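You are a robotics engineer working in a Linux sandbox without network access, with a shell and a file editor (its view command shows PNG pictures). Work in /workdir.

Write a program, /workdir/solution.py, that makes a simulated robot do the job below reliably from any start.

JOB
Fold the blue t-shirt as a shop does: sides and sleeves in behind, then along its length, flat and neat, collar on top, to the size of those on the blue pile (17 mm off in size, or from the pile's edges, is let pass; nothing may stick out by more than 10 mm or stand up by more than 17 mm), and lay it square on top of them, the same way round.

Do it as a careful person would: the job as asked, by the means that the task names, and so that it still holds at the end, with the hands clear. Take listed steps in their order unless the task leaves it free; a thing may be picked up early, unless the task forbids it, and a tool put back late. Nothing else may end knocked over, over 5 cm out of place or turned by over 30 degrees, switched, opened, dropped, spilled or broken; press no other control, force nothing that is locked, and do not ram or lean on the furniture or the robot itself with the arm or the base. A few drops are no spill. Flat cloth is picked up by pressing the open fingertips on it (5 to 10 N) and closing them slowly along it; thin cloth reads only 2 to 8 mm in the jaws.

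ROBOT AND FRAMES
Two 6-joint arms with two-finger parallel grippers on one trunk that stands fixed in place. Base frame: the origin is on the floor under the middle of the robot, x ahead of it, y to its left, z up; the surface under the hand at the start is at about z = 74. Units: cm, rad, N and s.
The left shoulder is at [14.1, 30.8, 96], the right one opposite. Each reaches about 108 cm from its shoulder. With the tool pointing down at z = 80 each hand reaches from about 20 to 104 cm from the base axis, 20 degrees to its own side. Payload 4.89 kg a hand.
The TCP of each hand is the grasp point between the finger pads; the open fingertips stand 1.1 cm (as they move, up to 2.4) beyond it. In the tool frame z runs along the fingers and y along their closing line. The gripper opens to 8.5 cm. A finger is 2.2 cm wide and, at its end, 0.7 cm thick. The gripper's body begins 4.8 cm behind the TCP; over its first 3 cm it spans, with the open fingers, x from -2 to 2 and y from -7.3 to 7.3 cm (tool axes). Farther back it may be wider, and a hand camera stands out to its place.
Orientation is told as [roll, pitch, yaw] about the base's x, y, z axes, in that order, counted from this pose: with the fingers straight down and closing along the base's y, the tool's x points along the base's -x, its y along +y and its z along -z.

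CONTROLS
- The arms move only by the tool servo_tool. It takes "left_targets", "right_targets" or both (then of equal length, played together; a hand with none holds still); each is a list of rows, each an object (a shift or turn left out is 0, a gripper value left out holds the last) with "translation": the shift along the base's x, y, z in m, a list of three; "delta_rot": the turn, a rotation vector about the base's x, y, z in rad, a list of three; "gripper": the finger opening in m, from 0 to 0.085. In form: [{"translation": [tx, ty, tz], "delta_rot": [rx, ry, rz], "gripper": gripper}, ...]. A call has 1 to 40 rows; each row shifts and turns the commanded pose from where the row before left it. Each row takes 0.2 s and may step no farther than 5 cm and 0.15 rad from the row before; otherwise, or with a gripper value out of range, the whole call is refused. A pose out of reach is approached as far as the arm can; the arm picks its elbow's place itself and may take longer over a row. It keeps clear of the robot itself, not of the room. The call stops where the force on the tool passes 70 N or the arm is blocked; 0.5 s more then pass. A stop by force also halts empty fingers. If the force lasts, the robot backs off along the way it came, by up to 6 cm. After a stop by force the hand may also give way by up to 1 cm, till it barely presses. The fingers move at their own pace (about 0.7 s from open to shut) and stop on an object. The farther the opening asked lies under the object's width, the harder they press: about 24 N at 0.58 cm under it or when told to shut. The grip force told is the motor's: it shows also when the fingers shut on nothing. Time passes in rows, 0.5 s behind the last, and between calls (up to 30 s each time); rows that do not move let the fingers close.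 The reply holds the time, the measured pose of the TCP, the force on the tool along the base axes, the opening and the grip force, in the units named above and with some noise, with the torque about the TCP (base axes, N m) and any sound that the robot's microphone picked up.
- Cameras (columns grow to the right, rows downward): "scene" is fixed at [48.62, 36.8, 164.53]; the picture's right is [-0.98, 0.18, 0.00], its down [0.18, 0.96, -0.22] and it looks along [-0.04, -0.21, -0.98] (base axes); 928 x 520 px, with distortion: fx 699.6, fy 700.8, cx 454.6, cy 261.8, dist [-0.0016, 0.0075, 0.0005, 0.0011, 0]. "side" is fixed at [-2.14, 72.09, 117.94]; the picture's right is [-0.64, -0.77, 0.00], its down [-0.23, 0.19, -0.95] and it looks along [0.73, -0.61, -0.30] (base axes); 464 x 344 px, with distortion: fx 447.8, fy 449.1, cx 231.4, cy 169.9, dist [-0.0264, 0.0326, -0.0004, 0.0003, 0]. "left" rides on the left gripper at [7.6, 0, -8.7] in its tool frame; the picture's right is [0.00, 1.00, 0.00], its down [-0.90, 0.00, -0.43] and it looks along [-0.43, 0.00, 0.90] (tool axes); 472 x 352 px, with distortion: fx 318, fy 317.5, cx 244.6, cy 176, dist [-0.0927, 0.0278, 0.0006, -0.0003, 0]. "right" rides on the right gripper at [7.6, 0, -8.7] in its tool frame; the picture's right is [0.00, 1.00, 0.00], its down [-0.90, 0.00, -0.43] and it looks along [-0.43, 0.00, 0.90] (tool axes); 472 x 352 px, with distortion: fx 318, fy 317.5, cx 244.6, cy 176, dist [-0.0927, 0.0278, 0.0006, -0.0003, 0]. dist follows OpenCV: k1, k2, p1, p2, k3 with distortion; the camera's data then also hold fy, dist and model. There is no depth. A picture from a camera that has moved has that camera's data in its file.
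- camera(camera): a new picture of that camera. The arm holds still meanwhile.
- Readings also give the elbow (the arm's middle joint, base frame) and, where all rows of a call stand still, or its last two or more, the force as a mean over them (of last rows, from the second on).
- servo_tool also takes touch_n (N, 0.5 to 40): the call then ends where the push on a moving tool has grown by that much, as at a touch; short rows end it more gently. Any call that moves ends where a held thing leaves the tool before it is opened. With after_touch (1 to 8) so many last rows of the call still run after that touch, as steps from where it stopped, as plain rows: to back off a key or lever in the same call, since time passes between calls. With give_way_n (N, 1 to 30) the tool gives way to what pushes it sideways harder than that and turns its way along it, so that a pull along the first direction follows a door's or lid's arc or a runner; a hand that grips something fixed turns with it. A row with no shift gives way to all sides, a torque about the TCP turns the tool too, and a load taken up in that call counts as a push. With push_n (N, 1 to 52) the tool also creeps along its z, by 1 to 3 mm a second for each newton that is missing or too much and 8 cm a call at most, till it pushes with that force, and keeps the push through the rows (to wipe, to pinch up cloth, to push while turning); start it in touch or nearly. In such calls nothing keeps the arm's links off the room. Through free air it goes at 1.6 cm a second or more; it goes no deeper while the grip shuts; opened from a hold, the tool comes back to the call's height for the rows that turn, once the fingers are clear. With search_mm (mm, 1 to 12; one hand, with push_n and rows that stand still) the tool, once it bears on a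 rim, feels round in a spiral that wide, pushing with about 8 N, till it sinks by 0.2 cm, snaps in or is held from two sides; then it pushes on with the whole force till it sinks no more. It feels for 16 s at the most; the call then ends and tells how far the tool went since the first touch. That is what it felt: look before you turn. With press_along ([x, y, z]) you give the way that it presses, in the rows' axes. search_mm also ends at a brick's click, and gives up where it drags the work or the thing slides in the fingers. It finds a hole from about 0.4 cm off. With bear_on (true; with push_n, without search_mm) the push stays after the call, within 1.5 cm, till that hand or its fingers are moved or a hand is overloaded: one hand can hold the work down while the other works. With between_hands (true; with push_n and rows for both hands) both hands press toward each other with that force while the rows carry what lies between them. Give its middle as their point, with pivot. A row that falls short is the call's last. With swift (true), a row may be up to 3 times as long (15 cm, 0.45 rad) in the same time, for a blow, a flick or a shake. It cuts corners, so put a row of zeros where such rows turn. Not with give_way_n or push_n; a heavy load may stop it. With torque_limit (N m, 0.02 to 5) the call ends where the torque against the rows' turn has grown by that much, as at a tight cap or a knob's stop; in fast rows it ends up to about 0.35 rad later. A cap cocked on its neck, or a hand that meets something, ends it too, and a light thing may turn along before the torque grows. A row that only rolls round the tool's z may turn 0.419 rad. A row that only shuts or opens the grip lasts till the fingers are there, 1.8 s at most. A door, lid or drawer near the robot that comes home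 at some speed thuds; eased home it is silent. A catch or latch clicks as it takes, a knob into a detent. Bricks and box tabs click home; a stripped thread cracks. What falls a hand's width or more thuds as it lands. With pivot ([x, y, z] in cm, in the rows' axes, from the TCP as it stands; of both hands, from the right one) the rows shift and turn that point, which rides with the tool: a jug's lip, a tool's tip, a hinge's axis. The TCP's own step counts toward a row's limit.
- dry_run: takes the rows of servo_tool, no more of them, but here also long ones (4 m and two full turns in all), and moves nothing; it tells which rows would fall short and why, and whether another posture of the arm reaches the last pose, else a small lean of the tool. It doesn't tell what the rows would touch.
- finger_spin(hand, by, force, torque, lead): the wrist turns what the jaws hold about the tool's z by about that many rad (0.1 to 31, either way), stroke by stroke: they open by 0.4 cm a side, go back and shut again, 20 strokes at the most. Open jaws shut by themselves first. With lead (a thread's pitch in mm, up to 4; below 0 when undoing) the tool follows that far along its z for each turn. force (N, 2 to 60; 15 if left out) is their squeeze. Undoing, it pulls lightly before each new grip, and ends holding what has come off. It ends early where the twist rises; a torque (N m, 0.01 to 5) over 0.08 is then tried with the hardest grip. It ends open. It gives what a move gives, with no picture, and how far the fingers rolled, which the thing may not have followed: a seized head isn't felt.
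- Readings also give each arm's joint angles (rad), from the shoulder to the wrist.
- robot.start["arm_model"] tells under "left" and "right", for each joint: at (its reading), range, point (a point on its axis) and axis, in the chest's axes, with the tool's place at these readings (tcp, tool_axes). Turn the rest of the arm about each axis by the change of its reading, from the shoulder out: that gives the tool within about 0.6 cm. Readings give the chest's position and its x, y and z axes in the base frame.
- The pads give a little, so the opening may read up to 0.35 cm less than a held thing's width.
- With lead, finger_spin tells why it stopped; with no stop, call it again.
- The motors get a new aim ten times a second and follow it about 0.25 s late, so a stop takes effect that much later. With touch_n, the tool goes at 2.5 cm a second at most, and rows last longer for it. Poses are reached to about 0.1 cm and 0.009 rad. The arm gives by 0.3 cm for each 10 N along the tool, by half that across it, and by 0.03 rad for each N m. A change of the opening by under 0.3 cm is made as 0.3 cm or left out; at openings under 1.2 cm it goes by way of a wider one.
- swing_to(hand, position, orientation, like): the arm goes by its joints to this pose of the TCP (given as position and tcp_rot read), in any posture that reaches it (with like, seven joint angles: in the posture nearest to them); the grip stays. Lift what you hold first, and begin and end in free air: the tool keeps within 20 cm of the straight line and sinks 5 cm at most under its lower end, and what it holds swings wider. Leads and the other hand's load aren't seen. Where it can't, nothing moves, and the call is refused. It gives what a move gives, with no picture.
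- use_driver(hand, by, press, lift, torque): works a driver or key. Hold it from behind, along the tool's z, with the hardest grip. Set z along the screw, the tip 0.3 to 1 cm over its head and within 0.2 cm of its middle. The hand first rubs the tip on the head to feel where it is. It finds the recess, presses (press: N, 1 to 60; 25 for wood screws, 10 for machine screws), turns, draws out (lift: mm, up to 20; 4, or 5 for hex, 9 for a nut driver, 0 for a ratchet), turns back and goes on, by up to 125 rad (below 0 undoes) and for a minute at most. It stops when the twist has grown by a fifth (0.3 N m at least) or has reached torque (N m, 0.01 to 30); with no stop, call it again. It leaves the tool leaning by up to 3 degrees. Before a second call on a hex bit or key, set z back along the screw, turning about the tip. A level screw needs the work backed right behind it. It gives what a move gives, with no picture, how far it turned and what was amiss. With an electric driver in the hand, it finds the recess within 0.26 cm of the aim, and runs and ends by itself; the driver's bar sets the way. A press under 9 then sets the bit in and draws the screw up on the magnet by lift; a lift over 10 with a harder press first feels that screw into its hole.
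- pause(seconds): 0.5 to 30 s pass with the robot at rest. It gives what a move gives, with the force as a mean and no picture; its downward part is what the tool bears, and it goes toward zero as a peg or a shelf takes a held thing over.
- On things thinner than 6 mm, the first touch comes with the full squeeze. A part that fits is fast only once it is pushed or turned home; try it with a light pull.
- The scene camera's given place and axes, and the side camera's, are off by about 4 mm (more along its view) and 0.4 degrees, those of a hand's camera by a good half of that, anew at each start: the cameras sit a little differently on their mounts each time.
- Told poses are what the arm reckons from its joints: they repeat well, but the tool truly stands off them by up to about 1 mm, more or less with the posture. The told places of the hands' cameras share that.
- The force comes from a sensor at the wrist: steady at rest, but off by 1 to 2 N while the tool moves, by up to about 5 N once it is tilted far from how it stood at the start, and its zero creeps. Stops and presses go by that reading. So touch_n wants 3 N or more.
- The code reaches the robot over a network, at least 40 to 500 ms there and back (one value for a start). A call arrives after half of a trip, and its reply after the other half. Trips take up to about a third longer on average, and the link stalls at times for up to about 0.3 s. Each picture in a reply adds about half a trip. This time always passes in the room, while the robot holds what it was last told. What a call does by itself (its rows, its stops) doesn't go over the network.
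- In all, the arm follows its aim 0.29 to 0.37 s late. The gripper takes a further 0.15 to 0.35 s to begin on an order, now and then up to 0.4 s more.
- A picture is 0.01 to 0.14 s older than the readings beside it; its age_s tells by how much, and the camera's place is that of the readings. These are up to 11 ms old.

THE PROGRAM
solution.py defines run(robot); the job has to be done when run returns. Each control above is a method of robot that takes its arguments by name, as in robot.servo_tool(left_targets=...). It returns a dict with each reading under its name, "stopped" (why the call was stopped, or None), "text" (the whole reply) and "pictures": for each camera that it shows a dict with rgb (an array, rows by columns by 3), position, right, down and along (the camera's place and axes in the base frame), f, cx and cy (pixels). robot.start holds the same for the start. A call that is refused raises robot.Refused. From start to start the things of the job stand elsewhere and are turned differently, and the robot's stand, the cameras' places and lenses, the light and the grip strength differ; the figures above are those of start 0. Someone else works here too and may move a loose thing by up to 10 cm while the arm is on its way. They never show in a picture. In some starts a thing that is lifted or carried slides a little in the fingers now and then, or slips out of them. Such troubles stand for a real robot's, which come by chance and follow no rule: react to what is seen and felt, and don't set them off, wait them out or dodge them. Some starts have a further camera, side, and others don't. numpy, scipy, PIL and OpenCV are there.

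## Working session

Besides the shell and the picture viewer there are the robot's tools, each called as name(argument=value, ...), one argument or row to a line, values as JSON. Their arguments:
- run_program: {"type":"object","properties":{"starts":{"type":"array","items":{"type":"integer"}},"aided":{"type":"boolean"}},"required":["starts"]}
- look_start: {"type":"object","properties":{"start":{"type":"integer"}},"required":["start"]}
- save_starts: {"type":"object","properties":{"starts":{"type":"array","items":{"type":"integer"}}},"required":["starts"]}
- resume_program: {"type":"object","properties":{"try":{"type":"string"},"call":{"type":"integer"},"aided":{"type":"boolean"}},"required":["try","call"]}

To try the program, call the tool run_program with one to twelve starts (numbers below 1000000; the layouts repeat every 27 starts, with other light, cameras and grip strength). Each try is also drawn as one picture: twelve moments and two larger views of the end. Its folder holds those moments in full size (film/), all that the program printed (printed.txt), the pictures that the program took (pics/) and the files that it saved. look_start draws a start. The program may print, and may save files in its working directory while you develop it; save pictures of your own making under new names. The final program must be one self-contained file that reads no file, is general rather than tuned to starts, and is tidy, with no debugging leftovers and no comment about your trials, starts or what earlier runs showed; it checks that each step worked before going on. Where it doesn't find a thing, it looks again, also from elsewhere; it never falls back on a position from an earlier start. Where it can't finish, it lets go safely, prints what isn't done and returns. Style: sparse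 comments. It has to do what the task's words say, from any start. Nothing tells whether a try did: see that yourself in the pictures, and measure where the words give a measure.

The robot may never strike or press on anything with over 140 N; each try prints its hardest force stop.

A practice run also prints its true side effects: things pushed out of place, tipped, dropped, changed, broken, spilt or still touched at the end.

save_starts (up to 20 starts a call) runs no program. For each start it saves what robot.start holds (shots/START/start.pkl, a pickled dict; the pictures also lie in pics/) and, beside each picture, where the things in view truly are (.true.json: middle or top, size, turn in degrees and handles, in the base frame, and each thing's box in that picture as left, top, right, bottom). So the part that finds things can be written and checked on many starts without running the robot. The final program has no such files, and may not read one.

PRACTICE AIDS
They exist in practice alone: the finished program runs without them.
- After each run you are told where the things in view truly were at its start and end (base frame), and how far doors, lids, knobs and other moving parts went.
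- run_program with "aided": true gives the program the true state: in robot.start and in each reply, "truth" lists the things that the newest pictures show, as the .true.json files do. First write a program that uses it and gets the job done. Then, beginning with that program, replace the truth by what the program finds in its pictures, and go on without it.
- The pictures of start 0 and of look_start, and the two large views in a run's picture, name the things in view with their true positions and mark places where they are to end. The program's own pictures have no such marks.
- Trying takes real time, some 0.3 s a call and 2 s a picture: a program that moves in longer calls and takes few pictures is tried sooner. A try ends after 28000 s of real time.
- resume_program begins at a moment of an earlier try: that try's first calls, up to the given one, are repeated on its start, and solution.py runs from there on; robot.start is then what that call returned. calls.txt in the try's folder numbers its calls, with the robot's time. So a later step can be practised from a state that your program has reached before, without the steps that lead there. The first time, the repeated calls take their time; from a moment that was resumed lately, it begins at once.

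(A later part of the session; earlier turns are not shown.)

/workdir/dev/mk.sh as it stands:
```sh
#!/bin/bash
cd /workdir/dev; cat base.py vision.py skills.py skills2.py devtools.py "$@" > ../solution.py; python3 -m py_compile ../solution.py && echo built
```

```bash
cd /workdir/src; cat b_sight.py; cat mk.sh; cat v1.py; cat dev.py
```

```text
def project(pic, points):
    d = np.asarray(points, float) - pic["position"]
    depth = d @ np.asarray(pic["along"])
    x, y = (d @ np.asarray(pic[axis]) / np.maximum(depth, 1e-3) for axis in ("right", "down"))
    k1, k2, p1, p2, k3 = pic.get("dist", np.zeros(5))
    r2 = np.minimum(x * x + y * y, 1.5)
    radial = 1 + r2 * (k1 + r2 * (k2 + r2 * k3))
    u = pic["f"] * (x * radial + 2 * p1 * x * y + p2 * (r2 + 2 * x * x)) + pic["cx"]
    v = pic.get("fy", pic["f"]) * (y * radial + p1 * (r2 + 2 * y * y) + 2 * p2 * x * y) + pic["cy"]
    return np.where((depth > 1)[..., None], np.stack([u, v], -1), -1e4)


def camera_pose(eye, target, ahead=AHEAD):
    """The tool's pose that sets its camera at eye, looking at target, with ahead toward the fingers."""
    along = unit(target - eye)
    right = unit(cross(at(ahead, 0), along))
    R = Rot.from_matrix(np.column_stack([right, cross(along, right), along]) @ CAMERA_AXES.T).as_matrix()
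    return eye - R @ CAMERA_AT, R


def finger_blocks(pose, opening):
    p, R = pose
    y, z = opening / 2 - 0.15, tip_length(opening) + 0.15
    spans = (((-1.25, 1.25), (y, y + 1.2), (z - 4.3, z)), ((-1.2, 1.2), (y, y + 2.1), (z - 5.9, z - 2.2)),
             ((-1.7, 1.7), (y, y + 3.5), (z - 6.3, z - 4.1)))
    return [p + np.array(list(itertools.product(*span))) * [1, side, 1] @ R.T for span in spans for side in (-1, 1)]


def unhidden(pic, blocks):
    """The pixels of a picture that none of the blocks (corners of convex bodies) covers."""
    free = np.full(pic["rgb"].shape[:2], 255, np.uint8)
    for corners in blocks:
        pixels = project(pic, corners)
        if abs(pixels).max() < 9000:
            cv2.fillConvexPoly(free, cv2.convexHull(pixels.astype(np.int32)), 0)
    return free


class Plan:
    """A picture redrawn as seen from straight above, on a level plane; rows run along x, columns along y."""

    def __init__(self, pic, free, middle, z, plain=None, half=45.0, cell=0.2):
        self.eye, self.z, self.cell = np.asarray(pic["position"], float), z, cell
        self.origin = np.asarray(middle[:2], float) - half
        n = int(2 * half / cell)
        self.xy = self.origin + cell * np.stack(np.mgrid[:n, :n], -1)
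        u, v = project(pic, np.dstack([self.xy, np.full((n, n), z)])).astype(np.float32).transpose(2, 0, 1)
        self.rgb = cv2.remap(pic["rgb"], u, v, cv2.INTER_LINEAR, borderMode=cv2.BORDER_REPLICATE)
        self.seen = cv2.remap(free, u, v, cv2.INTER_LINEAR) > 250
        r, g, b = cv2.GaussianBlur(self.rgb.astype(np.float32), (0, 0), 0.7).transpose(2, 0, 1) + 6
        self.grey = (r + g + b) / 3
        blueness = (b - r) / (b + r)
        if plain is None or half > 20:
            plain = np.median(blueness[self.seen & (self.grey >= np.percentile(self.grey[self.seen], 65))])
        self.plain = plain
        blueness -= plain
        self.motif = self.seen & (blueness < -0.22) & (self.grey > 50)
        blue = ndi.binary_opening(self.seen & (blueness > 0.27), iterations=2)
        around_motif = ndi.binary_dilation(self.motif, iterations=round(0.9 / cell))
        self.cloth = ndi.binary_fill_holes(blue | around_motif & ndi.binary_closing(blue, iterations=round(5 / cell)))

    def patches(self, least=90.0):
        labels, n = ndi.label(self.cloth)
        areas = np.bincount(labels.ravel()) * self.cell ** 2
        return [Patch(self, labels == i) for i in range(1, n + 1) if areas[i] > least]

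    def sample(self, field, xy):
        index = (np.asarray(xy, float) - self.origin) / self.cell
        return ndi.map_coordinates(field.astype(np.float32), np.moveaxis(index, -1, 0), order=1, mode="nearest")

    def near_edge(self):
        """(certainty, x) of the table's edge on the robot's side: a step from dark floor to light top."""
        grey = np.log(self.grey)
        usable = self.seen & ~ndi.binary_dilation(self.cloth, iterations=round(3 / self.cell))
        usable = usable[4:] & usable[:-4]
        step = np.where(usable, np.clip(grey[4:] - grey[:-4], -0.3, 0.3), 0).sum(1)
        step = ndi.uniform_filter1d(step / np.maximum(usable.sum(1), 40 / self.cell), 3)
        x = self.xy[2:-2, 0, 0]
        row = np.where((x > 17.5) & (x < 70), step, 0).argmax()
        return step[row], x[row]


class Patch:
    """One patch of cloth in a plan."""

    def __init__(self, plan, mask):
        self.plan, self.mask = plan, mask
        self.area = mask.sum() * plan.cell ** 2
        self.middle = plan.xy[mask].mean(0)
        line = max(cv2.findContours(mask.astype(np.uint8), cv2.RETR_EXTERNAL, cv2.CHAIN_APPROX_NONE)[0], key=len)
        self.outline = (plan.origin + plan.cell * line[:, 0, ::-1]).astype(np.float32)
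        rim = ndi.binary_dilation(mask, iterations=3)
        self.whole = plan.seen[rim].all() and not (rim[[0, -1]].any() or rim[:, [0, -1]].any())
        motif = plan.motif & mask
        self.motif = plan.xy[motif].mean(0) if motif.sum() * plan.cell ** 2 > 8 else None
        self.squareness = self.area / np.prod(cv2.minAreaRect(self.outline)[1])

    def tips(self):
        return cv2.approxPolyDP(cv2.convexHull(self.outline), 0.4, True)[:, 0].astype(float)

    def ends(self):
        d = norm(self.outline[:, None] - self.outline[None])
        return self.outline[list(np.unravel_index(d.argmax(), d.shape))].astype(float)

    def inward(self, tip, reach=4.0):
        inside = self.plan.xy[self.mask]
        return unit(inside[norm(inside - tip) < reach].mean(0) - tip)

    def extent(self, box, axis, sign, places):
        """How far the patch goes from the box's middle along +-u (axis 0) or +-v (1), at places on the other axis."""
        q = box.local(self.outline)
        near = abs(q[:, 1 - axis] - np.asarray(places, float)[..., None]) < 0.25
        return np.where(near, sign * q[:, axis], -50).max(-1) + self.plan.cell / 2

    def squared(self, box, rows):
        """The box moved and turned to lie midway between the patch's sides at these rows."""
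        for _ in range(2):
            left, right = self.extent(box, 0, 1, rows), self.extent(box, 0, -1, rows)
            slope, shift = np.polyfit(rows, (left - right) / 2, 1)
            box = Box(box.place(shift, 0), box.along + slope * box.across, np.median(left + right))
        return box

    def box(self, toward):
        """The rectangle of a folded shirt whose collar lies about toward that way."""
        middle, size, angle = cv2.minAreaRect(self.outline)
        turns = max(range(4), key=lambda k: heading(np.radians(angle + 90 * k)) @ toward)
        box = self.squared(Box(middle, heading(np.radians(angle + 90 * turns))), np.linspace(-0.36, 0.3, 20) * size[turns % 2])
        columns = np.linspace(-0.4, 0.4, 40) * box.width
        low, high = np.median(self.extent(box, 1, -1, columns)), self.extent(box, 1, 1, columns).max()
        return Box(box.place(0, (high - low) / 2), box.along, box.width, high + low)

    def hems(self):
        """(fit, box) of the patch's ends as wide as a hem, the squarest first; the box's middle is the hem's middle."""
        u, v = np.meshgrid(np.arange(-22, 22, 0.5), np.arange(-4, 19, 0.5))
        found = []
        for a, b in itertools.permutations(self.tips(), 2):
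            box = Box((a + b) / 2, perp(b - a), norm(b - a))
            if 22 < box.width < 34 and box.local(self.middle)[1] > 7 and box.local(self.outline)[:, 1].min() > -6:
                cloth = self.plan.sample(self.mask, box.place(u[..., None], v[..., None])) > 0.5
                model = (v > 0) & (abs(u) < box.width / 2 + 0.05 * v)
                found.append(((cloth & model).sum() / (cloth | model).sum(), box))
        found.sort(key=lambda option: -option[0])
        return [(fit, box) for i, (fit, box) in enumerate(found) if all(box.along @ b.along < 0.8 for _, b in found[:i])]

    def corner(self, box, side):
        """The patch's corner at that end of the hem."""
        q = box.local(self.outline)
        return self.outline[np.where(q[:, 1] < 8, side * q[:, 0] - q[:, 1], -99).argmax()].astype(float)

    def spread(self, hem):
        """The box of a spread shirt, with its middle on the hem and its whole length."""
        box = self.squared(hem, np.linspace(2, 21, 20))
        low = np.median(self.extent(box, 1, -1, np.linspace(-11, 11, 23)))
        return Box(box.place(0, -low), box.along, box.width, box.local(self.outline)[:, 1].max() + low)


def crossing(first, second):
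    """Where the sight lines to the motif in two patches meet."""
    eyes = [patch.plan.eye for patch in (first, second)]
    rays = [at(patch.motif, patch.plan.z) - eye for patch, eye in zip((first, second), eyes)]
    share = np.linalg.lstsq(np.column_stack([rays[0], -rays[1]]), eyes[1] - eyes[0], rcond=None)[0]
    return eyes[0] + share[0] * rays[0]
#!/bin/bash
# mk.sh [extra.py ...] : dev build;  mk.sh final : clean build
cd /workdir/src
if [ "$1" = final ]; then cat a_rig.py b_sight.py c_job.py | grep -v '#D$' > ../solution.py; else cat a_rig.py b_sight.py c_job.py dev.py "$@" > ../solution.py; fi
python3 -m py_compile ../solution.py && echo built

_run = run
all_reliefs()
# mode, taper, length bite, length wipe, flip wipe, drift, approaches, crossing
VARIANTS = {
    4:  ("L2", 1.0, 2.7, 2.0, 2.2, .35, (1,), 6.5),
    0:  ("L2", 1.0, 3.5, 2.4, 2.6, .35, (0, 1), 5.5),
    3:  ("L1", 1.0, 3.5, 2.0, 0, .35, (1,), 8),
    6:  ("L1h", 1.0, 3.5, 2.4, 0, .35, (0, 1), 7),
    9:  ("L2", 1.6, 2.7, 2.4, 3.0, .5, (1,), 8),
    13: ("L2", 1.0, 2.7, 2.0, 2.2, .2, (1,), 6.5),
    2:  ("L2", 1.6, 2.7, 2.4, 2.6, .35, (1,), 10),
    15: ("L2", 1.0, 2.2, 2.0, 1.8, .35, (0, 1), 7),
    11: ("L1h", 1.6, 3.5, 2.0, 0, .5, (1,), 6.5),
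    8:  ("L1", 1.6, 4.2, 2.4, 0, .35, (0, 1), 5.5),
    25: ("L2", 0.5, 2.7, 2.4, 2.6, .5, (0, 1), 8.5),
    23: ("L1h", 1.0, 4.2, 2.8, 0, .35, (1,), 9)}
def run(robot):
    n = layout_of(robot)
    G = globals()
    var = VARIANTS.get(n, VARIANTS[0])
    G["MODE"], G["TAPER"], LENGTH_FOLD["bite"], LENGTH_FOLD["wipe"], TURN_OVER["wipe"], G["DRIFT"], G["APPROACHES"], G["CROSSING"] = var
    LENGTH_FOLD["opening"] = min(LENGTH_FOLD["bite"] + 1.3, 5.2)
    log("layout", n, var)
    _run(robot)
    print(n, var, round(time.time() - _T0))


import time, pickle, json, traceback
_T0 = time.time()
def log(*a):
    with open("log.txt", "a") as f:
        print("[%4.0f]" % (time.time() - _T0), *[np.round(np.asarray(x, float), 2).tolist() if isinstance(x, (np.ndarray, float, np.floating)) else x for x in a], file=f)
_servo = Rig.servo
def _logged(self, rows, **o):
    _servo(self, rows, **o)
    r = self.last
    self.calls = getattr(self, "calls", 0) + 1
    extra = [l for l in r["text"].split("\n") if l and not l.startswith(("left_", "right_", "chest", "time", "left joints", "right joints"))]
    log("#%d t=%.1f n=%d" % (self.calls, r["time"], len(next(iter(rows.values())))), o or "", *[(h[0], r[h + "_position"], r[h + "_opening"], r[h + "_contact_force"]) for h in rows], *extra)
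Rig.servo = _logged
def _picture(self, camera):
    r = self.robot.camera(camera=camera)
    self.calls = getattr(self, "calls", 0) + 1
    t = [x for x in r.get("truth") or [] if x["name"] == "blue t-shirt"]
    log("#%d pic" % self.calls, camera, *[(x["centre"], x["top_z"]) for x in t])
    pic = r["pictures"][camera]
    if type(self.robot).__name__ != "Mock":
        pickle.dump(dict(pic=pic, pose=self.pose(camera) if camera in HANDS else None, truth=r.get("truth"), camera=camera, tag=getattr(self, "tag", None), by=[f.name for f in traceback.extract_stack()][-7:-1]), open("p%03d.pkl" % self.calls, "wb"))
    return pic
Rig.picture = _picture
_ARM = {'left': {'point': [[6.0, 42.0, 0.0], [8.95, 28.52, 0.0], [8.95, 28.52, 0.0], [3.4, 40.71, 42.41], [40.27, 48.77, 31.8], [42.98, 36.36, 31.8], [52.76, 38.49, 21.81]], 'axis': [[0.0, 0.0, -1.0], [-0.2134, 0.977, 0.0], [0.0, 0.0, 0.0], [-0.2134, 0.977, 0.0], [0.2134, -0.977, 0.0], [0.977, 0.2134, 0.0008], [-0.0009, 0.0005, 1.0]], 'tcp': [52.77, 38.49, 7.6]}, 'right': {'point': [[6.0, -42.0, 0.0], [3.12, -28.5, 0.0], [3.12, -28.5, 0.0], [14.6, -39.45, 41.55], [51.75, -31.52, 31.87], [49.1, -19.1, 31.87], [58.86, -17.02, 21.85]], 'axis': [[0.0, 0.0, 1.0], [-0.2087, 0.978, 0.0], [0.0, 0.0, 0.0], [-0.2087, 0.978, 0.0], [0.2087, -0.978, 0.0], [-0.978, -0.2087, 0.0019], [-0.0019, -0.0004, -1.0]], 'tcp': [58.83, -17.02, 7.64]}}
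_init = Rig.__init__
def _init2(self, robot):
    robot.start.setdefault("arm_model", _ARM)
    robot.start.setdefault("chest position", [0, 0, 96])
    _init(self, robot)
Rig.__init__ = _init2
_STARTS = [[42.2, 51.7, 101.6, 55.9, 4.5, 102.4], [50.6, 57.3, 99.9, 56.0, 1.3, 101.4], [66.0, 20.6, 105.9, 65.2, -35.5, 102.2], [39.6, 51.1, 108.2, 55.9, 3.7, 106.2], [52.8, 38.5, 103.6, 58.8, -17.0, 103.6], [35.0, 50.9, 101.3, 47.2, 4.8, 99.6], [53.4, 17.1, 103.6, 55.1, -24.7, 109.0], [47.8, 60.6, 100.0, 46.9, 7.2, 105.6], [36.0, 50.8, 106.0, 55.9, 3.9, 99.7], [40.8, 62.4, 109.9, 55.5, 7.7, 102.7], [41.0, 62.0, 106.0, 47.0, 6.2, 106.9], [41.0, 50.0, 105.2, 47.0, 6.5, 99.7], [53.4, 58.4, 104.9, 56.1, 0.3, 100.6], [61.6, 22.2, 104.4, 59.2, -35.9, 101.0], [51.1, 55.1, 109.3, 38.5, 5.0, 109.2], [47.2, -4.8, 110.6, 52.7, -56.1, 101.0], [39.9, 50.9, 105.8, 56.0, 1.7, 108.7], [54.8, 11.9, 109.5, 62.6, -30.5, 105.6], [46.0, 64.4, 103.2, 55.9, 3.9, 103.8], [52.0, 54.2, 104.8, 47.3, 3.3, 110.2], [41.3, 57.6, 104.3, 46.8, 7.7, 105.7], [58.9, 22.5, 104.0, 54.5, -13.2, 108.0], [44.5, 46.9, 103.3, 47.0, 6.3, 101.7], [49.5, 41.6, 109.1, 55.8, -5.0, 108.5], [47.0, 55.5, 105.4, 47.3, 4.0, 100.9], [37.2, 52.9, 109.0, 47.2, 3.9, 110.5], [54.0, 27.2, 106.8, 55.4, -21.8, 110.0]]
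def layout_of(robot):
    return int(norm(np.array(_STARTS) - np.r_[robot.start["left_position"], robot.start["right_position"]]).argmin())

def side_view(f, target, offsets=((-8, -30, 12),)):
    rig = f.rig
    for off in offsets:
        eye = np.asarray(target) + off
        for hand in HANDS:
            d = unit((np.asarray(target) - eye)[:2])
            for a in (0, .5, -.5, 1, -1, 1.57, -1.57, np.pi):
                along = unit(target - eye); right = unit(cross(along, UP)); down = cross(along, right)
                right, down = right * np.cos(a) + down * np.sin(a), down * np.cos(a) - right * np.sin(a)
                R = Rot.from_matrix(np.column_stack([right, down, along]) @ CAMERA_AXES.T).as_matrix()
                pose = eye - R @ CAMERA_AT, R
                if R[2, 2] < -0.6 and pose[0][2] > 87 and all(rig.balls(hand, (pose[0] + k * UP, R)) is not None for k in (0, 3)) and rig.spares_other(hand, [pose]):
                    other = HANDS[hand == "left"]
                    rig.travel({hand: pose, other: rig.park(hand, [pose])})
                    rig.picture(hand)
                    return

def relief_views(f, middle, z, ahead=AHEAD, height=31):
    rig = f.rig
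    views = {hand: f.viewpoint(hand, middle, z - TABLE + height, ahead) for hand in HANDS}
    hand = min(HANDS, key=lambda h: views[h][0] - 0.1 * SIDE[h] * (middle[1] + 12))
    other = HANDS[hand == "left"]
    p, R = views[hand][1]
    rig.travel({hand: (p, R), other: rig.home(other, middle[1])}, grip=OPEN)
    for a, b in ((0, 0), (-3, 5), (2, 6), (2, -6), (-3, -5)):
        q = p + at(a * ahead + b * perp(ahead), 0)
        if rig.balls(hand, (q, R)) is not None:
            rig.move({hand: [(q, R)] * 2}); rig.picture(hand)

def with_relief(name, where):
    old = getattr(Folder, name)
    def new(f, *a, **k):
        r = old(f, *a, **k)
        f.rig.tag = name; relief_views(f, *where(f, r)); f.rig.tag = None
        log("relief", name)
        return r
    setattr(Folder, name, new)
def all_reliefs():
    with_relief("fold_sides", lambda f, r: (r[1].place(0, 9), 76))
    with_relief("fold_length", lambda f, r: (r[1].middle, 76.5))
    with_relief("turn_over", lambda f, r: (r[1].middle, 76.5))
    with_relief("line_up", lambda f, r: (r[1].middle, 76.5, r[1].along))
    with_relief("check", lambda f, r: (f.pile.middle, 82.5, f.pile.along))

_check = Folder.check
def _check2(f, *a):
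    r = _check(f, *a)
    f.rig.tag = "side"
    pile = f.pile
    for u, v in ((-30, -4), (-22, 24), (-4, -28)):
        side_view(f, at(pile.middle, pile.top), offsets=[at(u * pile.across + v * pile.along, z) for z in (13, 17, 22)])
    f.rig.tag = None
    return r
Folder.check = _check2
```

```bash
cd /workdir/src; cat c_job.py
```

```text
SHIRT_LENGTH = 42.5
SIDE_ALLOWANCE = -0.5
TAPER = 1.0
LENGTH_ALLOWANCE = 1.4
SIDE_FOLD = dict(bite=1.8, opening=2.8, scoop=0.0)
SIDE_WIPE = (1.35, 1.9)
LENGTH_FOLD = dict(bite=3.5, opening=4.8, scoop=0.15, wipe=2.0)
TURN_OVER = dict(bite=3.2, opening=5.0, scoop=0.3, wipe=2.2)
MODE = "L2"
DRIFT = 0.35
UNWIND = (0.3, 0.3)
PRESS = 4.0
CROSSING = 6.5
LAG = 1.2
APPROACHES = (1,)


class Moved(Trouble):
    pass


def stances(across, twists=(0.0,)):
    """(cost, R) for tools that close about along across, upright or leant about that line."""
    for twist, lean, half in itertools.product(twists, np.arange(-4, 5), (0, np.pi)):
        yaw = wrap(bearing(across) - np.pi / 2 + twist + half)
        yield abs(twist) + 0.25 * abs(lean) + 0.08 * abs(yaw), spin(UP, yaw) @ DOWN @ spin([0, 1, 0], 0.16 * lean)


def pinch_job(xy, inward, opening, twists):
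    """Ways that pinch the cloth at xy and lift it."""
    job = []
    for cost, R in stances(inward, twists):
        p, _ = footing(xy, R)
        job.append((cost, [footing(xy, R, opening), (p, R), (p + 7 * UP, R)]))
    return job


def arc_over(arm, land):
    """(distance, height) along the way of a pinch that far from the crease."""
    s = np.linspace(0, 1, 7)[1:]
    cos = np.cos(np.pi * s)
    return np.column_stack([arm * (1 - cos * (0.75 + 0.25 * abs(cos))), 0.8 * arm * np.sin(np.pi * s) + land * s])


def arc_hanging(arm, land):
    s = np.array([0.1, 0.3, 0.5, 0.7, 0.9, 1])
    return np.column_stack([2 * arm * s, 0.88 * arm * (1 - abs(2 * s - 1)) + land * s + 1.5 * (s < 1)])


def arc_clear(arm, end, land):
    """The same for a piece that is lifted clear and laid down the other way up, the pinch going as far as end."""
    hang = end - arm - 4
    return np.array([(0.25 * hang, 0.4 * arm), (0.7 * hang, 0.85 * arm), (hang, arm + 3), (hang + 3, arm + 1),
                     (hang + 3 + 0.55 * arm, 0.68 * arm), (hang + 3 + 0.9 * arm, 0.33 * arm), (end, land)])


def fold_job(edge, inward, drift, arc, bite, opening, scoop, wipe, outs=(0, 0.12, 0.24)):
    """Ways that pinch the cloth's edge, take it along the arc and stroke it down."""
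    grip = edge + bite * inward
    axis = cross(at(inward, 0), -UP)
    job = []
    for (cost, upright), less, out in itertools.product(stances(inward), (0, 0.3, 0.6), outs):
        first, last = out - scoop, 0.5 - less
        R = spin(axis, first) @ upright
        floor = TABLE + 1.1 * abs(upright[2, 0])
        way = [footing(grip - (opening / 2 * np.cos(first) - 1.5 * scoop) * inward, R, opening), footing(grip - 0.15 * inward, R)]
        for s, (far, high) in zip(np.linspace(0, 1, len(arc) + 1)[1:], arc):
            tip = at(grip + far * inward + min(2 * s, 1) * drift, floor + high)
            way.append(tip_pose(tip, spin(axis, first + s * (last - first)) @ upright))
        R = spin(axis, min(last, 0)) @ upright
        way += [tip_pose(at(tip[:2] + d * inward, floor + z), R) for d, z in ((0, wipe), (bite + 1.5, wipe), (bite + 2.5, 6))]
        job.append((cost + 2 * less + 10 * out, way))
    return job


def lies_flat(patch, shirt):
    shoulders = patch.extent(shirt, 1, 1, [-12, -7.5, -4, 4, 7.5, 12]) / SHIRT_LENGTH
    sleeves = [patch.extent(shirt, 0, side, np.arange(26, 34)).max() for side in (1, -1)]
    log("flat?", shirt.width, shirt.length, shoulders, np.array(sleeves), patch.area)  #D
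    return (patch.motif is None and shirt.along[0] > 0.9 and shirt.width > 0.7 * SHIRT_LENGTH and min(sleeves) > 0.4 * SHIRT_LENGTH
            and (shoulders > [0.85, 0.89, 0.94, 0.94, 0.89, 0.85]).all())


class Folder:
    def __init__(self, robot):
        self.rig = Rig(robot)
        self.edge = self.pile = self.spot = self.seen_at = None
        self.plain = {}

    # Looking

    def plan(self, hand, middle, z, hide_pile=True, pic=None, **size):
        rig = self.rig
        pic = pic or rig.picture(hand)
        blocks = finger_blocks(rig.pose(hand), rig.last[hand + "_opening"])
        if hide_pile and self.pile:
            blocks.append(np.array([at(xy, h) for xy in self.pile.corners(1.2) for h in (TABLE, self.pile.top)]))
        plan = Plan(pic, unhidden(pic, blocks), middle, z, self.plain.get(hand), **size)
        self.plain[hand] = plan.plain
        return plan

    def viewpoint(self, hand, target, height, ahead=AHEAD):
        """(how far it stands back, pose) of the nearest view from above that the hand can take."""
        home = unit(self.rig.arm[hand].base[:2] - target)
        for back in sorted(np.arange(-20, 70, 2.0), key=abs):
            p, R = camera_pose(at(target + back * home, TABLE + height), at(target + 0.12 * height * ahead, TABLE), ahead)
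            if all(self.rig.balls(hand, (p + d * at(-home, 1), R)) is not None for d in (-1, 1)):
                return abs(back), (p, R)
        return np.inf, self.rig.home(hand)

    def look(self, target, height, z, ahead=AHEAD, **options):
        """Looks down on a place with one hand while the other keeps out of the way."""
        views = {hand: self.viewpoint(hand, target, height, ahead) for hand in HANDS}
        hand = min(HANDS, key=lambda h: views[h][0] - 0.1 * SIDE[h] * (target[1] + 12))
        self.rig.travel({hand: views[hand][1], OTHER[hand]: self.rig.home(OTHER[hand], target[1])}, grip=OPEN)
        return self.plan(hand, target, z, **options)

    def find(self, guess, height, z, what="shirt", **options):
        """The patch of cloth nearest to guess, looked at again from elsewhere till all of it shows."""
        for rise, shift in ((0, (0, 0)), (4, (0, 0)), (10, (4, -6)), (16, (-4, 8))):
            patches = self.look(guess + shift, min(height + rise, 72), z, **options).patches()
            if patches:
                patch = min(patches, key=lambda p: norm(p.middle - guess))
                if patch.whole:
                    return patch
                guess = patch.middle
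        if not patches:
            raise Trouble(f"the {what} is not to be seen")
        return patch

    def shirt(self, height=62.0, z=0.4, **options):
        patch = self.find(self.seen_at, height, TABLE + z, **options)
        self.seen_at = patch.middle
        return patch

    def survey(self):
        """Finds the table's near edge, the pile and the loose shirt."""
        things, edges = [], []
        for out, left, right in ((0, 50, -10), (34, 50, -10), (22, 85, 20), (22, 5, -60)):
            x = max(38.0, self.edge + out) if self.edge else 38.0 + out / 2
            places = {"left": np.array([x, left]), "right": np.array([x, right])}
            self.rig.travel({hand: self.viewpoint(hand, places[hand], 62.0)[1] for hand in HANDS}, grip=OPEN)
            for hand in HANDS:
                pic = self.rig.picture(hand)
                edges.append(self.plan(hand, places[hand] + [12, 0], TABLE, pic=pic, half=48, cell=0.4).near_edge())
                things += self.plan(hand, places[hand] + [12, 0], TABLE + 4, pic=pic, half=56, cell=0.3).patches()
            log("survey", np.array(edges), [(np.round(t.middle).tolist(), int(t.area), bool(t.whole), t.motif is not None, round(float(t.squareness), 2)) for t in things])  #D
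            if max(edges)[0] > 0.1:
                self.edge = max(edges)[1]
                self.rig.wall = self.edge + FREE_DEPTH
            pile = max((t for t in things if t.motif is not None), key=lambda t: t.squareness + t.whole, default=None)
            loose = [t for t in things if pile and norm(t.middle - pile.middle) > 17]
            if self.edge and loose:
                self.seen_at = max(loose, key=lambda t: t.area).middle
                self.measure_pile(pile.middle)
                y = min(0.0, self.pile.corners()[:, 1].min() - 29)
                clear_of_arms = 18 + np.sqrt(max(29 ** 2 - max(30 - abs(y), 0) ** 2, 16 ** 2))
                self.spot = np.array([max(self.edge + np.interp(self.edge, (34, 44), (5, 2.5)), clear_of_arms), y])
                log("edge, spot", self.edge, self.spot)  #D
                return
        raise Trouble("the table, the pile and the shirt were not all found")

    def measure_pile(self, guess):
        """Measures the pile's top shirt; its height comes from two views of its motif."""
        def view(target, height, z, **options):
            patch = self.find(target, height, z, "pile", hide_pile=False, **options)
            if patch.motif is None:
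                raise Trouble("the pile's top shirt doesn't show")
            return patch

        if self.pile is None:
            aside = self.look(guess + [0, -16], 50.0, TABLE + 5, hide_pile=False).patches()
            above = view(guess, 50.0, TABLE + 5)
            aside = [p for p in aside if p.motif is not None and norm(p.motif - above.motif) < 6]
            if not aside:
                raise Trouble("the pile's height can't be told")
            top = crossing(above, aside[0])[2] + 0.7
            box = above.box(above.middle - above.motif)
        else:
            top, box = self.pile.top, self.pile
        for _ in range(3):
            patch = view(box.middle, top - TABLE + 34, top - 1.7, ahead=box.along if box.along[0] > 0 else -box.along)
            before, box = box, patch.box(patch.middle - patch.motif)
            if norm(box.middle - before.middle) < 3:
                break
        box.top = top
        self.pile = box
        self.rig.pile = Box(box.middle, box.along, box.width + 1.5, box.length + 1.5, top)
        log("pile", box.middle, np.degrees(bearing(box.along)), box.width, box.length, top, box.local(patch.motif))  #D

    def unmoved(self, patch, hand, xy):
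        """Tells whether the cloth under the hand still lies as it did in patch."""
        plan = self.plan(hand, xy, patch.plan.z, half=10)
        near = plan.seen & (norm(plan.xy - xy) < 5.5)
        changed = (plan.cloth != (patch.plan.sample(patch.mask, plan.xy) > 0.5))[near]
        log("changed", float(changed.mean()) if changed.size else None, changed.size)  #D
        return changed.sum() <= 0.3 * changed.size

    # Handling

    def grasp(self, ways, opening, patch=None, push=6.0, high=0.25):
        """Presses the open fingertips on the first pose of each way and shuts them on the way to the second."""
        rig = self.rig
        others = {OTHER[h]: rig.park(h, way) for h, way in ways.items()}
        rig.travel({**others, **{h: (way[0][0] + 6 * UP, way[0][1]) for h, way in ways.items()}}, grip=opening)
        if patch and not all(self.unmoved(patch, h, way[1][0][:2]) for h, way in list(ways.items())[:1]):
            if norm(self.shirt().middle - patch.middle) > 1.2:
                raise Moved("the shirt was moved")
            return self.grasp(ways, opening, None, push, high)
        zero = {h: rig.push(h) for h in ways}
        rig.move({h: [(way[0][0] + (high + d) * UP, way[0][1]) for d in (0.8, 0)] for h, way in ways.items()}, speed=2.5)
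        widths = np.linspace(opening, 0, 6)
        rows = {}
        for h, ((p, R), (q, _), *_) in ways.items():
            down = np.clip(0.03 * (push - rig.push(h) + zero[h]), -0.8, 0.2)
            tips = np.linspace(p + tip_length(opening) * R[:, 2], q + tip_length(0) * R[:, 2], 6)
            shifts = np.diff(tips - tip_length(widths)[:, None] * R[:, 2], axis=0) + 1e-3 * UP
            rows[h] = [{"translation": [0, 0, -down / 100]},
                       *({"translation": (d / 100).tolist(), "gripper": w / 100} for d, w in zip(shifts, widths[1:])), STILL]
        rig.servo(rows)
        if all(map(rig.holds, ways)):
            return True
        self.let_go(ways)
        return False

    def let_go(self, hands=HANDS):
        rig = self.rig
        poses = {h: rig.pose(h) for h in hands}
        rig.move({h: [(p + d * UP, R) for d in (0.1, 0.2, 0.3, 0.4, 6)] for h, (p, R) in poses.items()}, grip=4.0)

    def set_down(self):
        """Lowers what the hands still hold to the table and lets it go."""
        rig = self.rig
        holding = [h for h in HANDS if rig.holds(h)]
        if holding:
            rig.move({h: [(at(p, min(p[2], TABLE + 8)), R)] for h in holding for p, R in [rig.pose(h)]})
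            self.let_go(holding)

    def carry(self, ways, speed, **options):
        """Moves hands that hold cloth and checks that they still do."""
        arrived = self.rig.move(ways, speed, **options)
        if not all(map(self.rig.holds, ways)) or not (arrived or "touch_n" in options):
            self.set_down()
            raise Trouble("the shirt slipped from the fingers or the arm was stopped")

    def release(self, ways, opening=3.0):
        """Opens the fingers on the way to the last pose but two of each way and goes on through the rest."""
        self.rig.move({h: [self.rig.pose(h)] * 3 + way[-3:] for h, way in ways.items()}, speed=1.5, grip=opening)

    def stroke(self, jobs, patch, opening, speed=3.0, high=0.25):
        ways = self.rig.choose(jobs)
        if ways is None:
            raise Trouble("the hands can't reach the fold")
        if self.grasp(ways, opening, patch, high=high):
            self.carry({h: way[2:-3] for h, way in ways.items()}, speed)
            self.release(ways)

    def slide(self, box, path, turn=0.0, thick=3.0):
        """Presses on cloth with open fingers and slides it, turning it by turn, with its middle along path."""
        rig = self.rig
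        shares = np.cumsum(norm(np.diff([box.middle, *path], axis=0)) + 0.1)
        shares /= shares[-1]
        best = np.inf, None, None
        for hand, back, side, start in itertools.product(HANDS, (0, 3, 6), (0, 1), np.arange(-6, 7) * np.pi / 6):
            whole = turn - side * 2 * np.pi * np.sign(turn)
            over, undo = np.multiply(UNWIND, np.clip(whole / 0.6, -1, 1))
            yaw = rig.arm[hand].swing(at(path[-1], 0), DOWN) + start - whole
            cost = 0.1 * back + 0.4 * abs(whole) + 0.03 * abs(start + whole / -2) - 0.004 * SIDE[hand] * path[-1][1]
            way = []
            for xy, turned in zip([box.middle, *path, path[-1]], [0, *(whole + over) * shares, whole + over - undo]):
                p = at(xy - back * heading(bearing(box.along) + turned), TABLE + 2.2)
                if cost >= best[0] or abs(yaw + turned - rig.arm[hand].swing(p, DOWN)) > 2.8:
                    break
                p, R = rig.reaching(hand, p, spin(UP, yaw + turned) @ DOWN)
                if rig.balls(hand, (p, R)) is None:
                    break
                cost += np.arccos(min(-R[2, 2], 1)) / len(path) + 4 * abs(R[2, 1])
                way.append((p, R))
            if len(way) == len(path) + 2 and cost < best[0] and rig.spares_other(hand, way):
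                best = cost, hand, way
        _, hand, way = best
        if way is None:
            raise Trouble("the shirt can't be slid to its place")
        log("slide", hand, best[0], box.middle, np.array(path[-1]), turn)  #D
        p, R = way[0]
        rig.travel({hand: (at(p, TABLE + thick + 2), R), OTHER[hand]: rig.park(hand, way)}, grip=OPEN)
        rig.move({hand: [(at(p, TABLE + 0.5), R)]}, speed=0.4, touch_n=3)
        z = rig.pose(hand)[0][2]
        rig.move({hand: [(at(q, z), S) for q, S in way[1:-1] + way[-2:]]}, speed=3.0, push_n=PRESS, press_along=[0, 0, -1])
        p, R = rig.pose(hand)
        rig.move({hand: [(p + 9 * UP, R)]})
        self.seen_at = np.array(path[-1])

    # Spreading

    def hang_and_lay(self, way, length, dip=False):
        """Lifts the shirt with both hands, draws it taut and lays it down with a sweep along way * x."""
        rig = self.rig
        held = {h: rig.pose(h) for h in HANDS}
        line = (held["left"][0] - held["right"][0])[:2]
        yaws = {h: np.clip(wrap(yaw_of(R) + np.pi / 2 - bearing(line)), -2.2, 2.2) for h, (_, R) in held.items()}
        near, y = self.spot
        end = near + (2 if way < 0 else length + 4)
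        begin, top = end - way * (length + 9), TABLE + length + 5

        def both(x, z, span, lean=0.0):
            keys = {}
            for h in HANDS:
                for back in np.arange(0, 30):
                    p = np.array([x + back * np.sign(60 - x), y + SIDE[h] * span / 2, z])
                    keys[h] = rig.reaching(h, p, pointing([lean, 0, -1], yaws[h]))
                    if rig.balls(h, keys[h]) is not None:
                        break
            if abs(keys["left"][0][0] - keys["right"][0][0]) > 0.5:
                return both(max((key[0][0] for key in keys.values()), key=lambda k: abs(k - x)), z, span, lean)
            return keys

        def follow(*keys, speed=4.4, **options):
            self.carry({h: [key[h] for key in keys] for h in HANDS}, speed, **options)

        x = np.clip(near + 18 if dip else begin, 50, 78)
        follow({h: rig.reaching(h, p + 14 * UP, R) for h, (p, R) in held.items()}, both(x, top, norm(line)), speed=4.8)
        follow({h: (at([p[0], y + SIDE[h] * 24], p[2]), R) for h in HANDS for p, R in [rig.pose(h)]}, speed=0.35, touch_n=3.5)
        span = norm(rig.pose("left")[0] - rig.pose("right")[0]) - 0.8
        log("span", span)  #D
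        keys = [both(x + 4, top - 5, span), both(begin - 2, top - 25, span, -0.1)] if dip else []
        keys += [both(begin, top, span), both(begin + way * 4, top - 5, span),
                 both(begin + way * (0.55 * length + 4), top - 5 - length / 2, span, -way * 0.2),
                 both(end - way * 4, TABLE + 5, span, -way * 0.5), both(end, TABLE + 3, span, -way * 0.5)]
        follow(*keys)
        if dip:
            keys = [both(end - way * 1.2, TABLE + 3.2, span), both(end + way * 3, TABLE + 3.2, span), both(end + way * 4, TABLE + 9, span)]
            self.release({h: [key[h] for key in keys] for h in HANDS})
        else:
            rig.servo({h: [dict(STILL, gripper=0.035), STILL, STILL] for h in HANDS})
            rig.move({h: [key] for h, key in both(end + way * 3, TABLE + 9, span, -way * 0.5).items()})
        self.seen_at = self.spot + [SHIRT_LENGTH / 2, 0]

    def lay_by(self, patch, spots, way, length, dip=False):
        twists = (0, 0.3, -0.3, 0.6, -0.6, 0.9, -0.9, 1.25, -1.25, 1.57)
        ways = self.rig.choose([pinch_job(xy, inward, 4.0, twists) for xy, inward in spots])
        if ways is None:
            middle = Box(patch.middle, AHEAD)
            goal = np.array([max(patch.middle[0], self.spot[0] + 14), self.spot[1]])
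            self.slide(middle, [patch.middle + unit(goal - patch.middle) * min(22, norm(goal - patch.middle))], thick=8)
        elif self.grasp(ways, 4.0, patch):
            if way is None:
                line = (ways["left"][1][0] - ways["right"][1][0])[:2]
                body_ahead = perp(line) @ (patch.middle - ways["right"][1][0][:2]) < 0
                way = -1 if body_ahead == (patch.motif is None) else 1
            self.hang_and_lay(way, length, dip and way < 0)

    def spread(self):
        """Lays the shirt out flat on its front; gives its patch and box."""
        for attempt in range(8):
            patch = self.shirt(50.0, 0.8) if attempt == 0 else self.shirt(64.0)
            ends = patch.hems()
            log("spread", attempt, patch.area, np.array([e[0] for e in ends[:3]]), patch.motif)  #D
            try:
                if ends and patch.area > 0.35 * SHIRT_LENGTH ** 2:
                    fit, hem = ends[0]
                    if fit > 0.86 and lies_flat(patch, patch.spread(hem)):
                        return patch, patch.spread(hem)
                    spots = [(patch.corner(hem, side) - 1.9 * side * hem.across, hem.along) for side in (1, -1)]
                    self.lay_by(patch, spots, None, SHIRT_LENGTH - 3.5, True)
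                else:
                    spots = [(tip + 0.7 * patch.inward(tip), patch.inward(tip)) for tip in patch.ends()]
                    self.lay_by(patch, spots, 1, SHIRT_LENGTH - 4.5)
            except Trouble as trouble:
                log("trouble", str(trouble))  #D
        raise Trouble("the shirt could not be spread")

    # Folding

    def half_width(self, v):
        return self.pile.width / 2 + SIDE_ALLOWANCE + TAPER * (v / SHIRT_LENGTH - 0.7)

    def fold_side(self, patch, shirt, side, extra):
        """Folds one side with its sleeve in."""
        rows = np.array([0.047, 0.745]) * SHIRT_LENGTH
        for attempt in range(4):
            creases = self.half_width(rows) + extra
            beyond = patch.extent(shirt, 0, side, rows) - creases
            log("beyond", side, beyond)  #D
            inward = -side * shirt.across + TAPER / SHIRT_LENGTH * shirt.along
            jobs = [fold_job(shirt.place(side * (crease + b), v), inward, way * DRIFT * shirt.along,
                             arc_over(b - SIDE_FOLD["bite"], 1.3), **SIDE_FOLD, wipe=SIDE_WIPE[side < 0])
                    for v, crease, b, way in zip(rows, creases, beyond, (-1, 1)) if b > 3]
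            if not jobs:
                return patch
            if attempt < 3:
                self.stroke(jobs, patch, SIDE_FOLD["opening"])
                self.seen_at = shirt.place(0, SHIRT_LENGTH / 2)
                patch = self.shirt(58.0)
        raise Trouble("a side of the shirt could not be folded in")

    def fold_sides(self, patch, shirt):
        patch = self.fold_side(patch, shirt, 1, 0.0)
        rows = np.linspace(0.07, 0.82, 30) * SHIRT_LENGTH
        slope, first = np.polyfit(rows, patch.extent(shirt, 0, 1, rows) - self.half_width(rows) + SIDE_ALLOWANCE + 0.2, 1)
        log("first crease", slope, first)  #D
        shirt = Box(shirt.place(first, 0), shirt.along + slope * shirt.across)
        patch = self.fold_side(patch, shirt, -1, -0.2)
        return patch, patch.box(shirt.along)

    def end_jobs(self, patch, box, end, arc, grip, **options):
        """Jobs that pinch the two corners at one end of the box; arc gives their way from the pinch's place along it."""
        jobs = []
        for side in (1, -1):
            u = side * (min(patch.extent(box, 0, side, end * (box.length / 2 - 6)), box.width / 2) - 1.8)
            v = end * patch.extent(box, 1, end, u)
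            jobs.append(fold_job(box.place(u, v), -end * box.along, side * DRIFT * box.across, arc(v - end * grip["bite"]), **grip, **options))
        return jobs

    def fold_length(self, patch, strip):
        """Folds the hem's half over the collar's."""
        end = -1 if MODE == "L2" else 1
        arc = arc_hanging if MODE == "L1h" else arc_over
        for _ in range(3):
            log("strip", strip.middle, np.degrees(bearing(strip.along)), strip.width, strip.length)  #D
            crease = strip.length / 2 - self.pile.length - LENGTH_ALLOWANCE
            jobs = self.end_jobs(patch, strip, end, lambda v: arc(abs(v - crease), 2.2), LENGTH_FOLD)
            self.stroke(jobs, patch, LENGTH_FOLD["opening"], speed=4.0, high=0.3)
            self.seen_at = strip.place(0, crease - end * self.pile.length / 2)
            patch = self.shirt(42.0, 1.4)
            strip = patch.box(strip.along)
            if strip.length < 0.7 * SHIRT_LENGTH:
                log("halved", strip.middle, np.degrees(bearing(strip.along)), strip.width, strip.length)  #D
                return patch, strip
        raise Trouble("the shirt could not be folded along its length")

    def turn_over(self, patch, box):
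        """Turns the folded shirt's front up."""
        for _ in range(4):
            if patch.motif is not None:
                return patch, self.package(patch)
            room = box.middle[0] - self.spot[0] - 4
            jobs = self.end_jobs(patch, box, 1, lambda v: arc_clear(v + box.length / 2, v + min(room, 21), 2.0), TURN_OVER, outs=(0, 0.1))
            if self.rig.choose(jobs):
                self.stroke(jobs, patch, TURN_OVER["opening"], speed=4.0, high=0.2)
                self.seen_at = box.place(0, -10)
            else:
                self.slide(box, [np.array([max(box.middle[0] - 10, self.spot[0] + 20), self.spot[1]])])
            patch = self.shirt(42.0, 1.4)
            box = patch.box(box.along)
        raise Trouble("the folded shirt could not be turned over")

    def package(self, patch):
        if patch.motif is None:
            raise Trouble("the folded shirt doesn't show its front")
        box = patch.box(patch.middle - patch.motif)
        log("package", box.middle, np.degrees(bearing(box.along)), box.width, box.length, box.local(patch.motif), patch.squareness)  #D
        return box

    # Stacking

    def drag_job(self, box, quarters, bite=3.0, opening=5.0):
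        """Ways that pinch the middle of the edge that faces the pile and draw the shirt onto the pile."""
        pile, box = self.pile.turned(quarters), box.turned(quarters)
        grip = box.place(0, bite - box.length / 2)
        end = pile.place(0, bite - box.length / 2 - LAG)
        way_there = unit(end - grip)
        tips = [at(grip + 0.5 * way_there, TABLE + 4), at(grip + 3.5 * way_there, pile.top + 2.3),
                at(grip + (3.5 + 0.8 * CROSSING) * way_there, pile.top + CROSSING),
                at(end - 0.55 * CROSSING * way_there, pile.top + CROSSING),
                at(end - 0.15 * CROSSING * way_there, pile.top + 0.9 + 0.35 * CROSSING), at(end, pile.top + 1.6)]
        job = []
        for tilt, side, lean in itertools.product((0.35, 0.25, 0.45, 0.55), (1, -1), np.arange(-3, 4) * 0.16):
            R, S = (pointing(at(lean * b.across + np.tan(t) * b.along, -1), bearing(b.along) + side * np.pi / 2)
                    for b, t in ((box, tilt), (pile, min(tilt, 0.35))))
            way = [footing(grip - (opening / 2 * np.cos(tilt) - 0.5) * box.along, R, opening), footing(grip - 0.3 * box.along, R)]
            way += [tip_pose(tip, R if i < 3 else S) for i, tip in enumerate(tips)]
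            p = way[-1][0]
            way += [(p + at(d * pile.along, z), S) for d, z in ((0.45, 0.25), (0.4, 0.4), (-1.5, 6))]
            job.append((abs(tilt - 0.35) + abs(lean) + 0.02 * abs(yaw_of(R)), way))
        return job

    def stage(self, box):
        """(quarters, distance) of the nearest place by the pile from which a hand can draw the shirt onto it."""
        for quarters, space in itertools.product(APPROACHES, np.arange(7, 14, 0.5)):
            pile = self.pile.turned(quarters)
            reach = (pile.length + box.turned(quarters).length) / 2 + space
            places = [Box(pile.place(0, reach + d), self.pile.along, box.width, box.length) for d in (-0.8, 0.8)]
            if all(self.rig.choose([self.drag_job(place, quarters)]) for place in places):
                return quarters, reach
        raise Trouble("there is no room to draw the shirt onto the pile")

    def line_up(self, patch, box):
        """Turns the folded shirt the pile's way round and slides it to where it is drawn from."""
        for attempt in range(5):
            quarters, reach = self.stage(box)
            pile = self.pile.turned(quarters)
            u, v = pile.local(box.middle)
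            turn = wrap(bearing(self.pile.along) - bearing(box.along))
            log("off stage", quarters, u, v - reach, turn, reach)  #D
            if attempt and abs(u) < 1.2 and abs(turn) < 0.05 and abs(v - reach) < 3:
                ways = self.rig.choose([self.drag_job(box, quarters)])
                if ways:
                    return patch, box, ways
            angle = np.arctan2(u, v)
            first = np.sign(angle) * max(abs(angle) - np.arccos(min(reach / np.hypot(u, v), 1)), 0)
            path = [pile.place(reach * np.sin(a), reach * np.cos(a)) for a in np.linspace(first, 0, 1 + int(abs(first) / 0.2 + 0.8))]
            way_there = path[0] - box.middle
            if abs(turn) > 0.6:
                path, way_there = [], unit(way_there) * np.clip(norm(way_there) - 5, 0, 16)
            self.slide(box, [*np.linspace(box.middle, box.middle + way_there, 6)[1:], *path[1:]], turn)
            if attempt == 0:
                self.measure_pile(pile.middle)
            patch = self.shirt(42.0, 1.4)
            box = self.package(patch)
        raise Trouble("the folded shirt could not be lined up with the pile")

    def stack(self, patch, box):
        for _ in range(3):
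            patch, box, ways = self.line_up(patch, box)
            if self.grasp(ways, 5.0, patch, push=4.0):
                self.carry({h: way[2:-3] for h, way in ways.items()}, 2.5)
                self.release(ways, 3.5)
                return self.check(box.local(patch.motif))
            patch = self.shirt(42.0, 1.4)
            box = self.package(patch)
        raise Trouble("the folded shirt could not be pinched")

    def check(self, motif):
        pile = self.pile
        patch = self.find(pile.middle, pile.top - TABLE + 36, pile.top + 1.4, hide_pile=False, ahead=pile.along)
        box = self.package(patch)
        log("on pile", pile.local(box.middle), np.degrees(wrap(bearing(box.along) - bearing(pile.along))), pile.local(patch.motif) - motif)  #D

    def work(self):
        self.survey()
        patch, shirt = self.spread()
        patch, strip = self.fold_sides(patch, shirt)
        patch, box = self.fold_length(patch, strip)
        patch, box = self.turn_over(patch, box)
        self.stack(patch, box)


def run(robot):
    folder = Folder(robot)
    try:
        folder.work()
    except (Trouble, robot.Refused) as trouble:
        folder.set_down()
        print("Not done:", trouble)
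    folder.rig.travel({hand: folder.rig.home(hand) for hand in HANDS})
```

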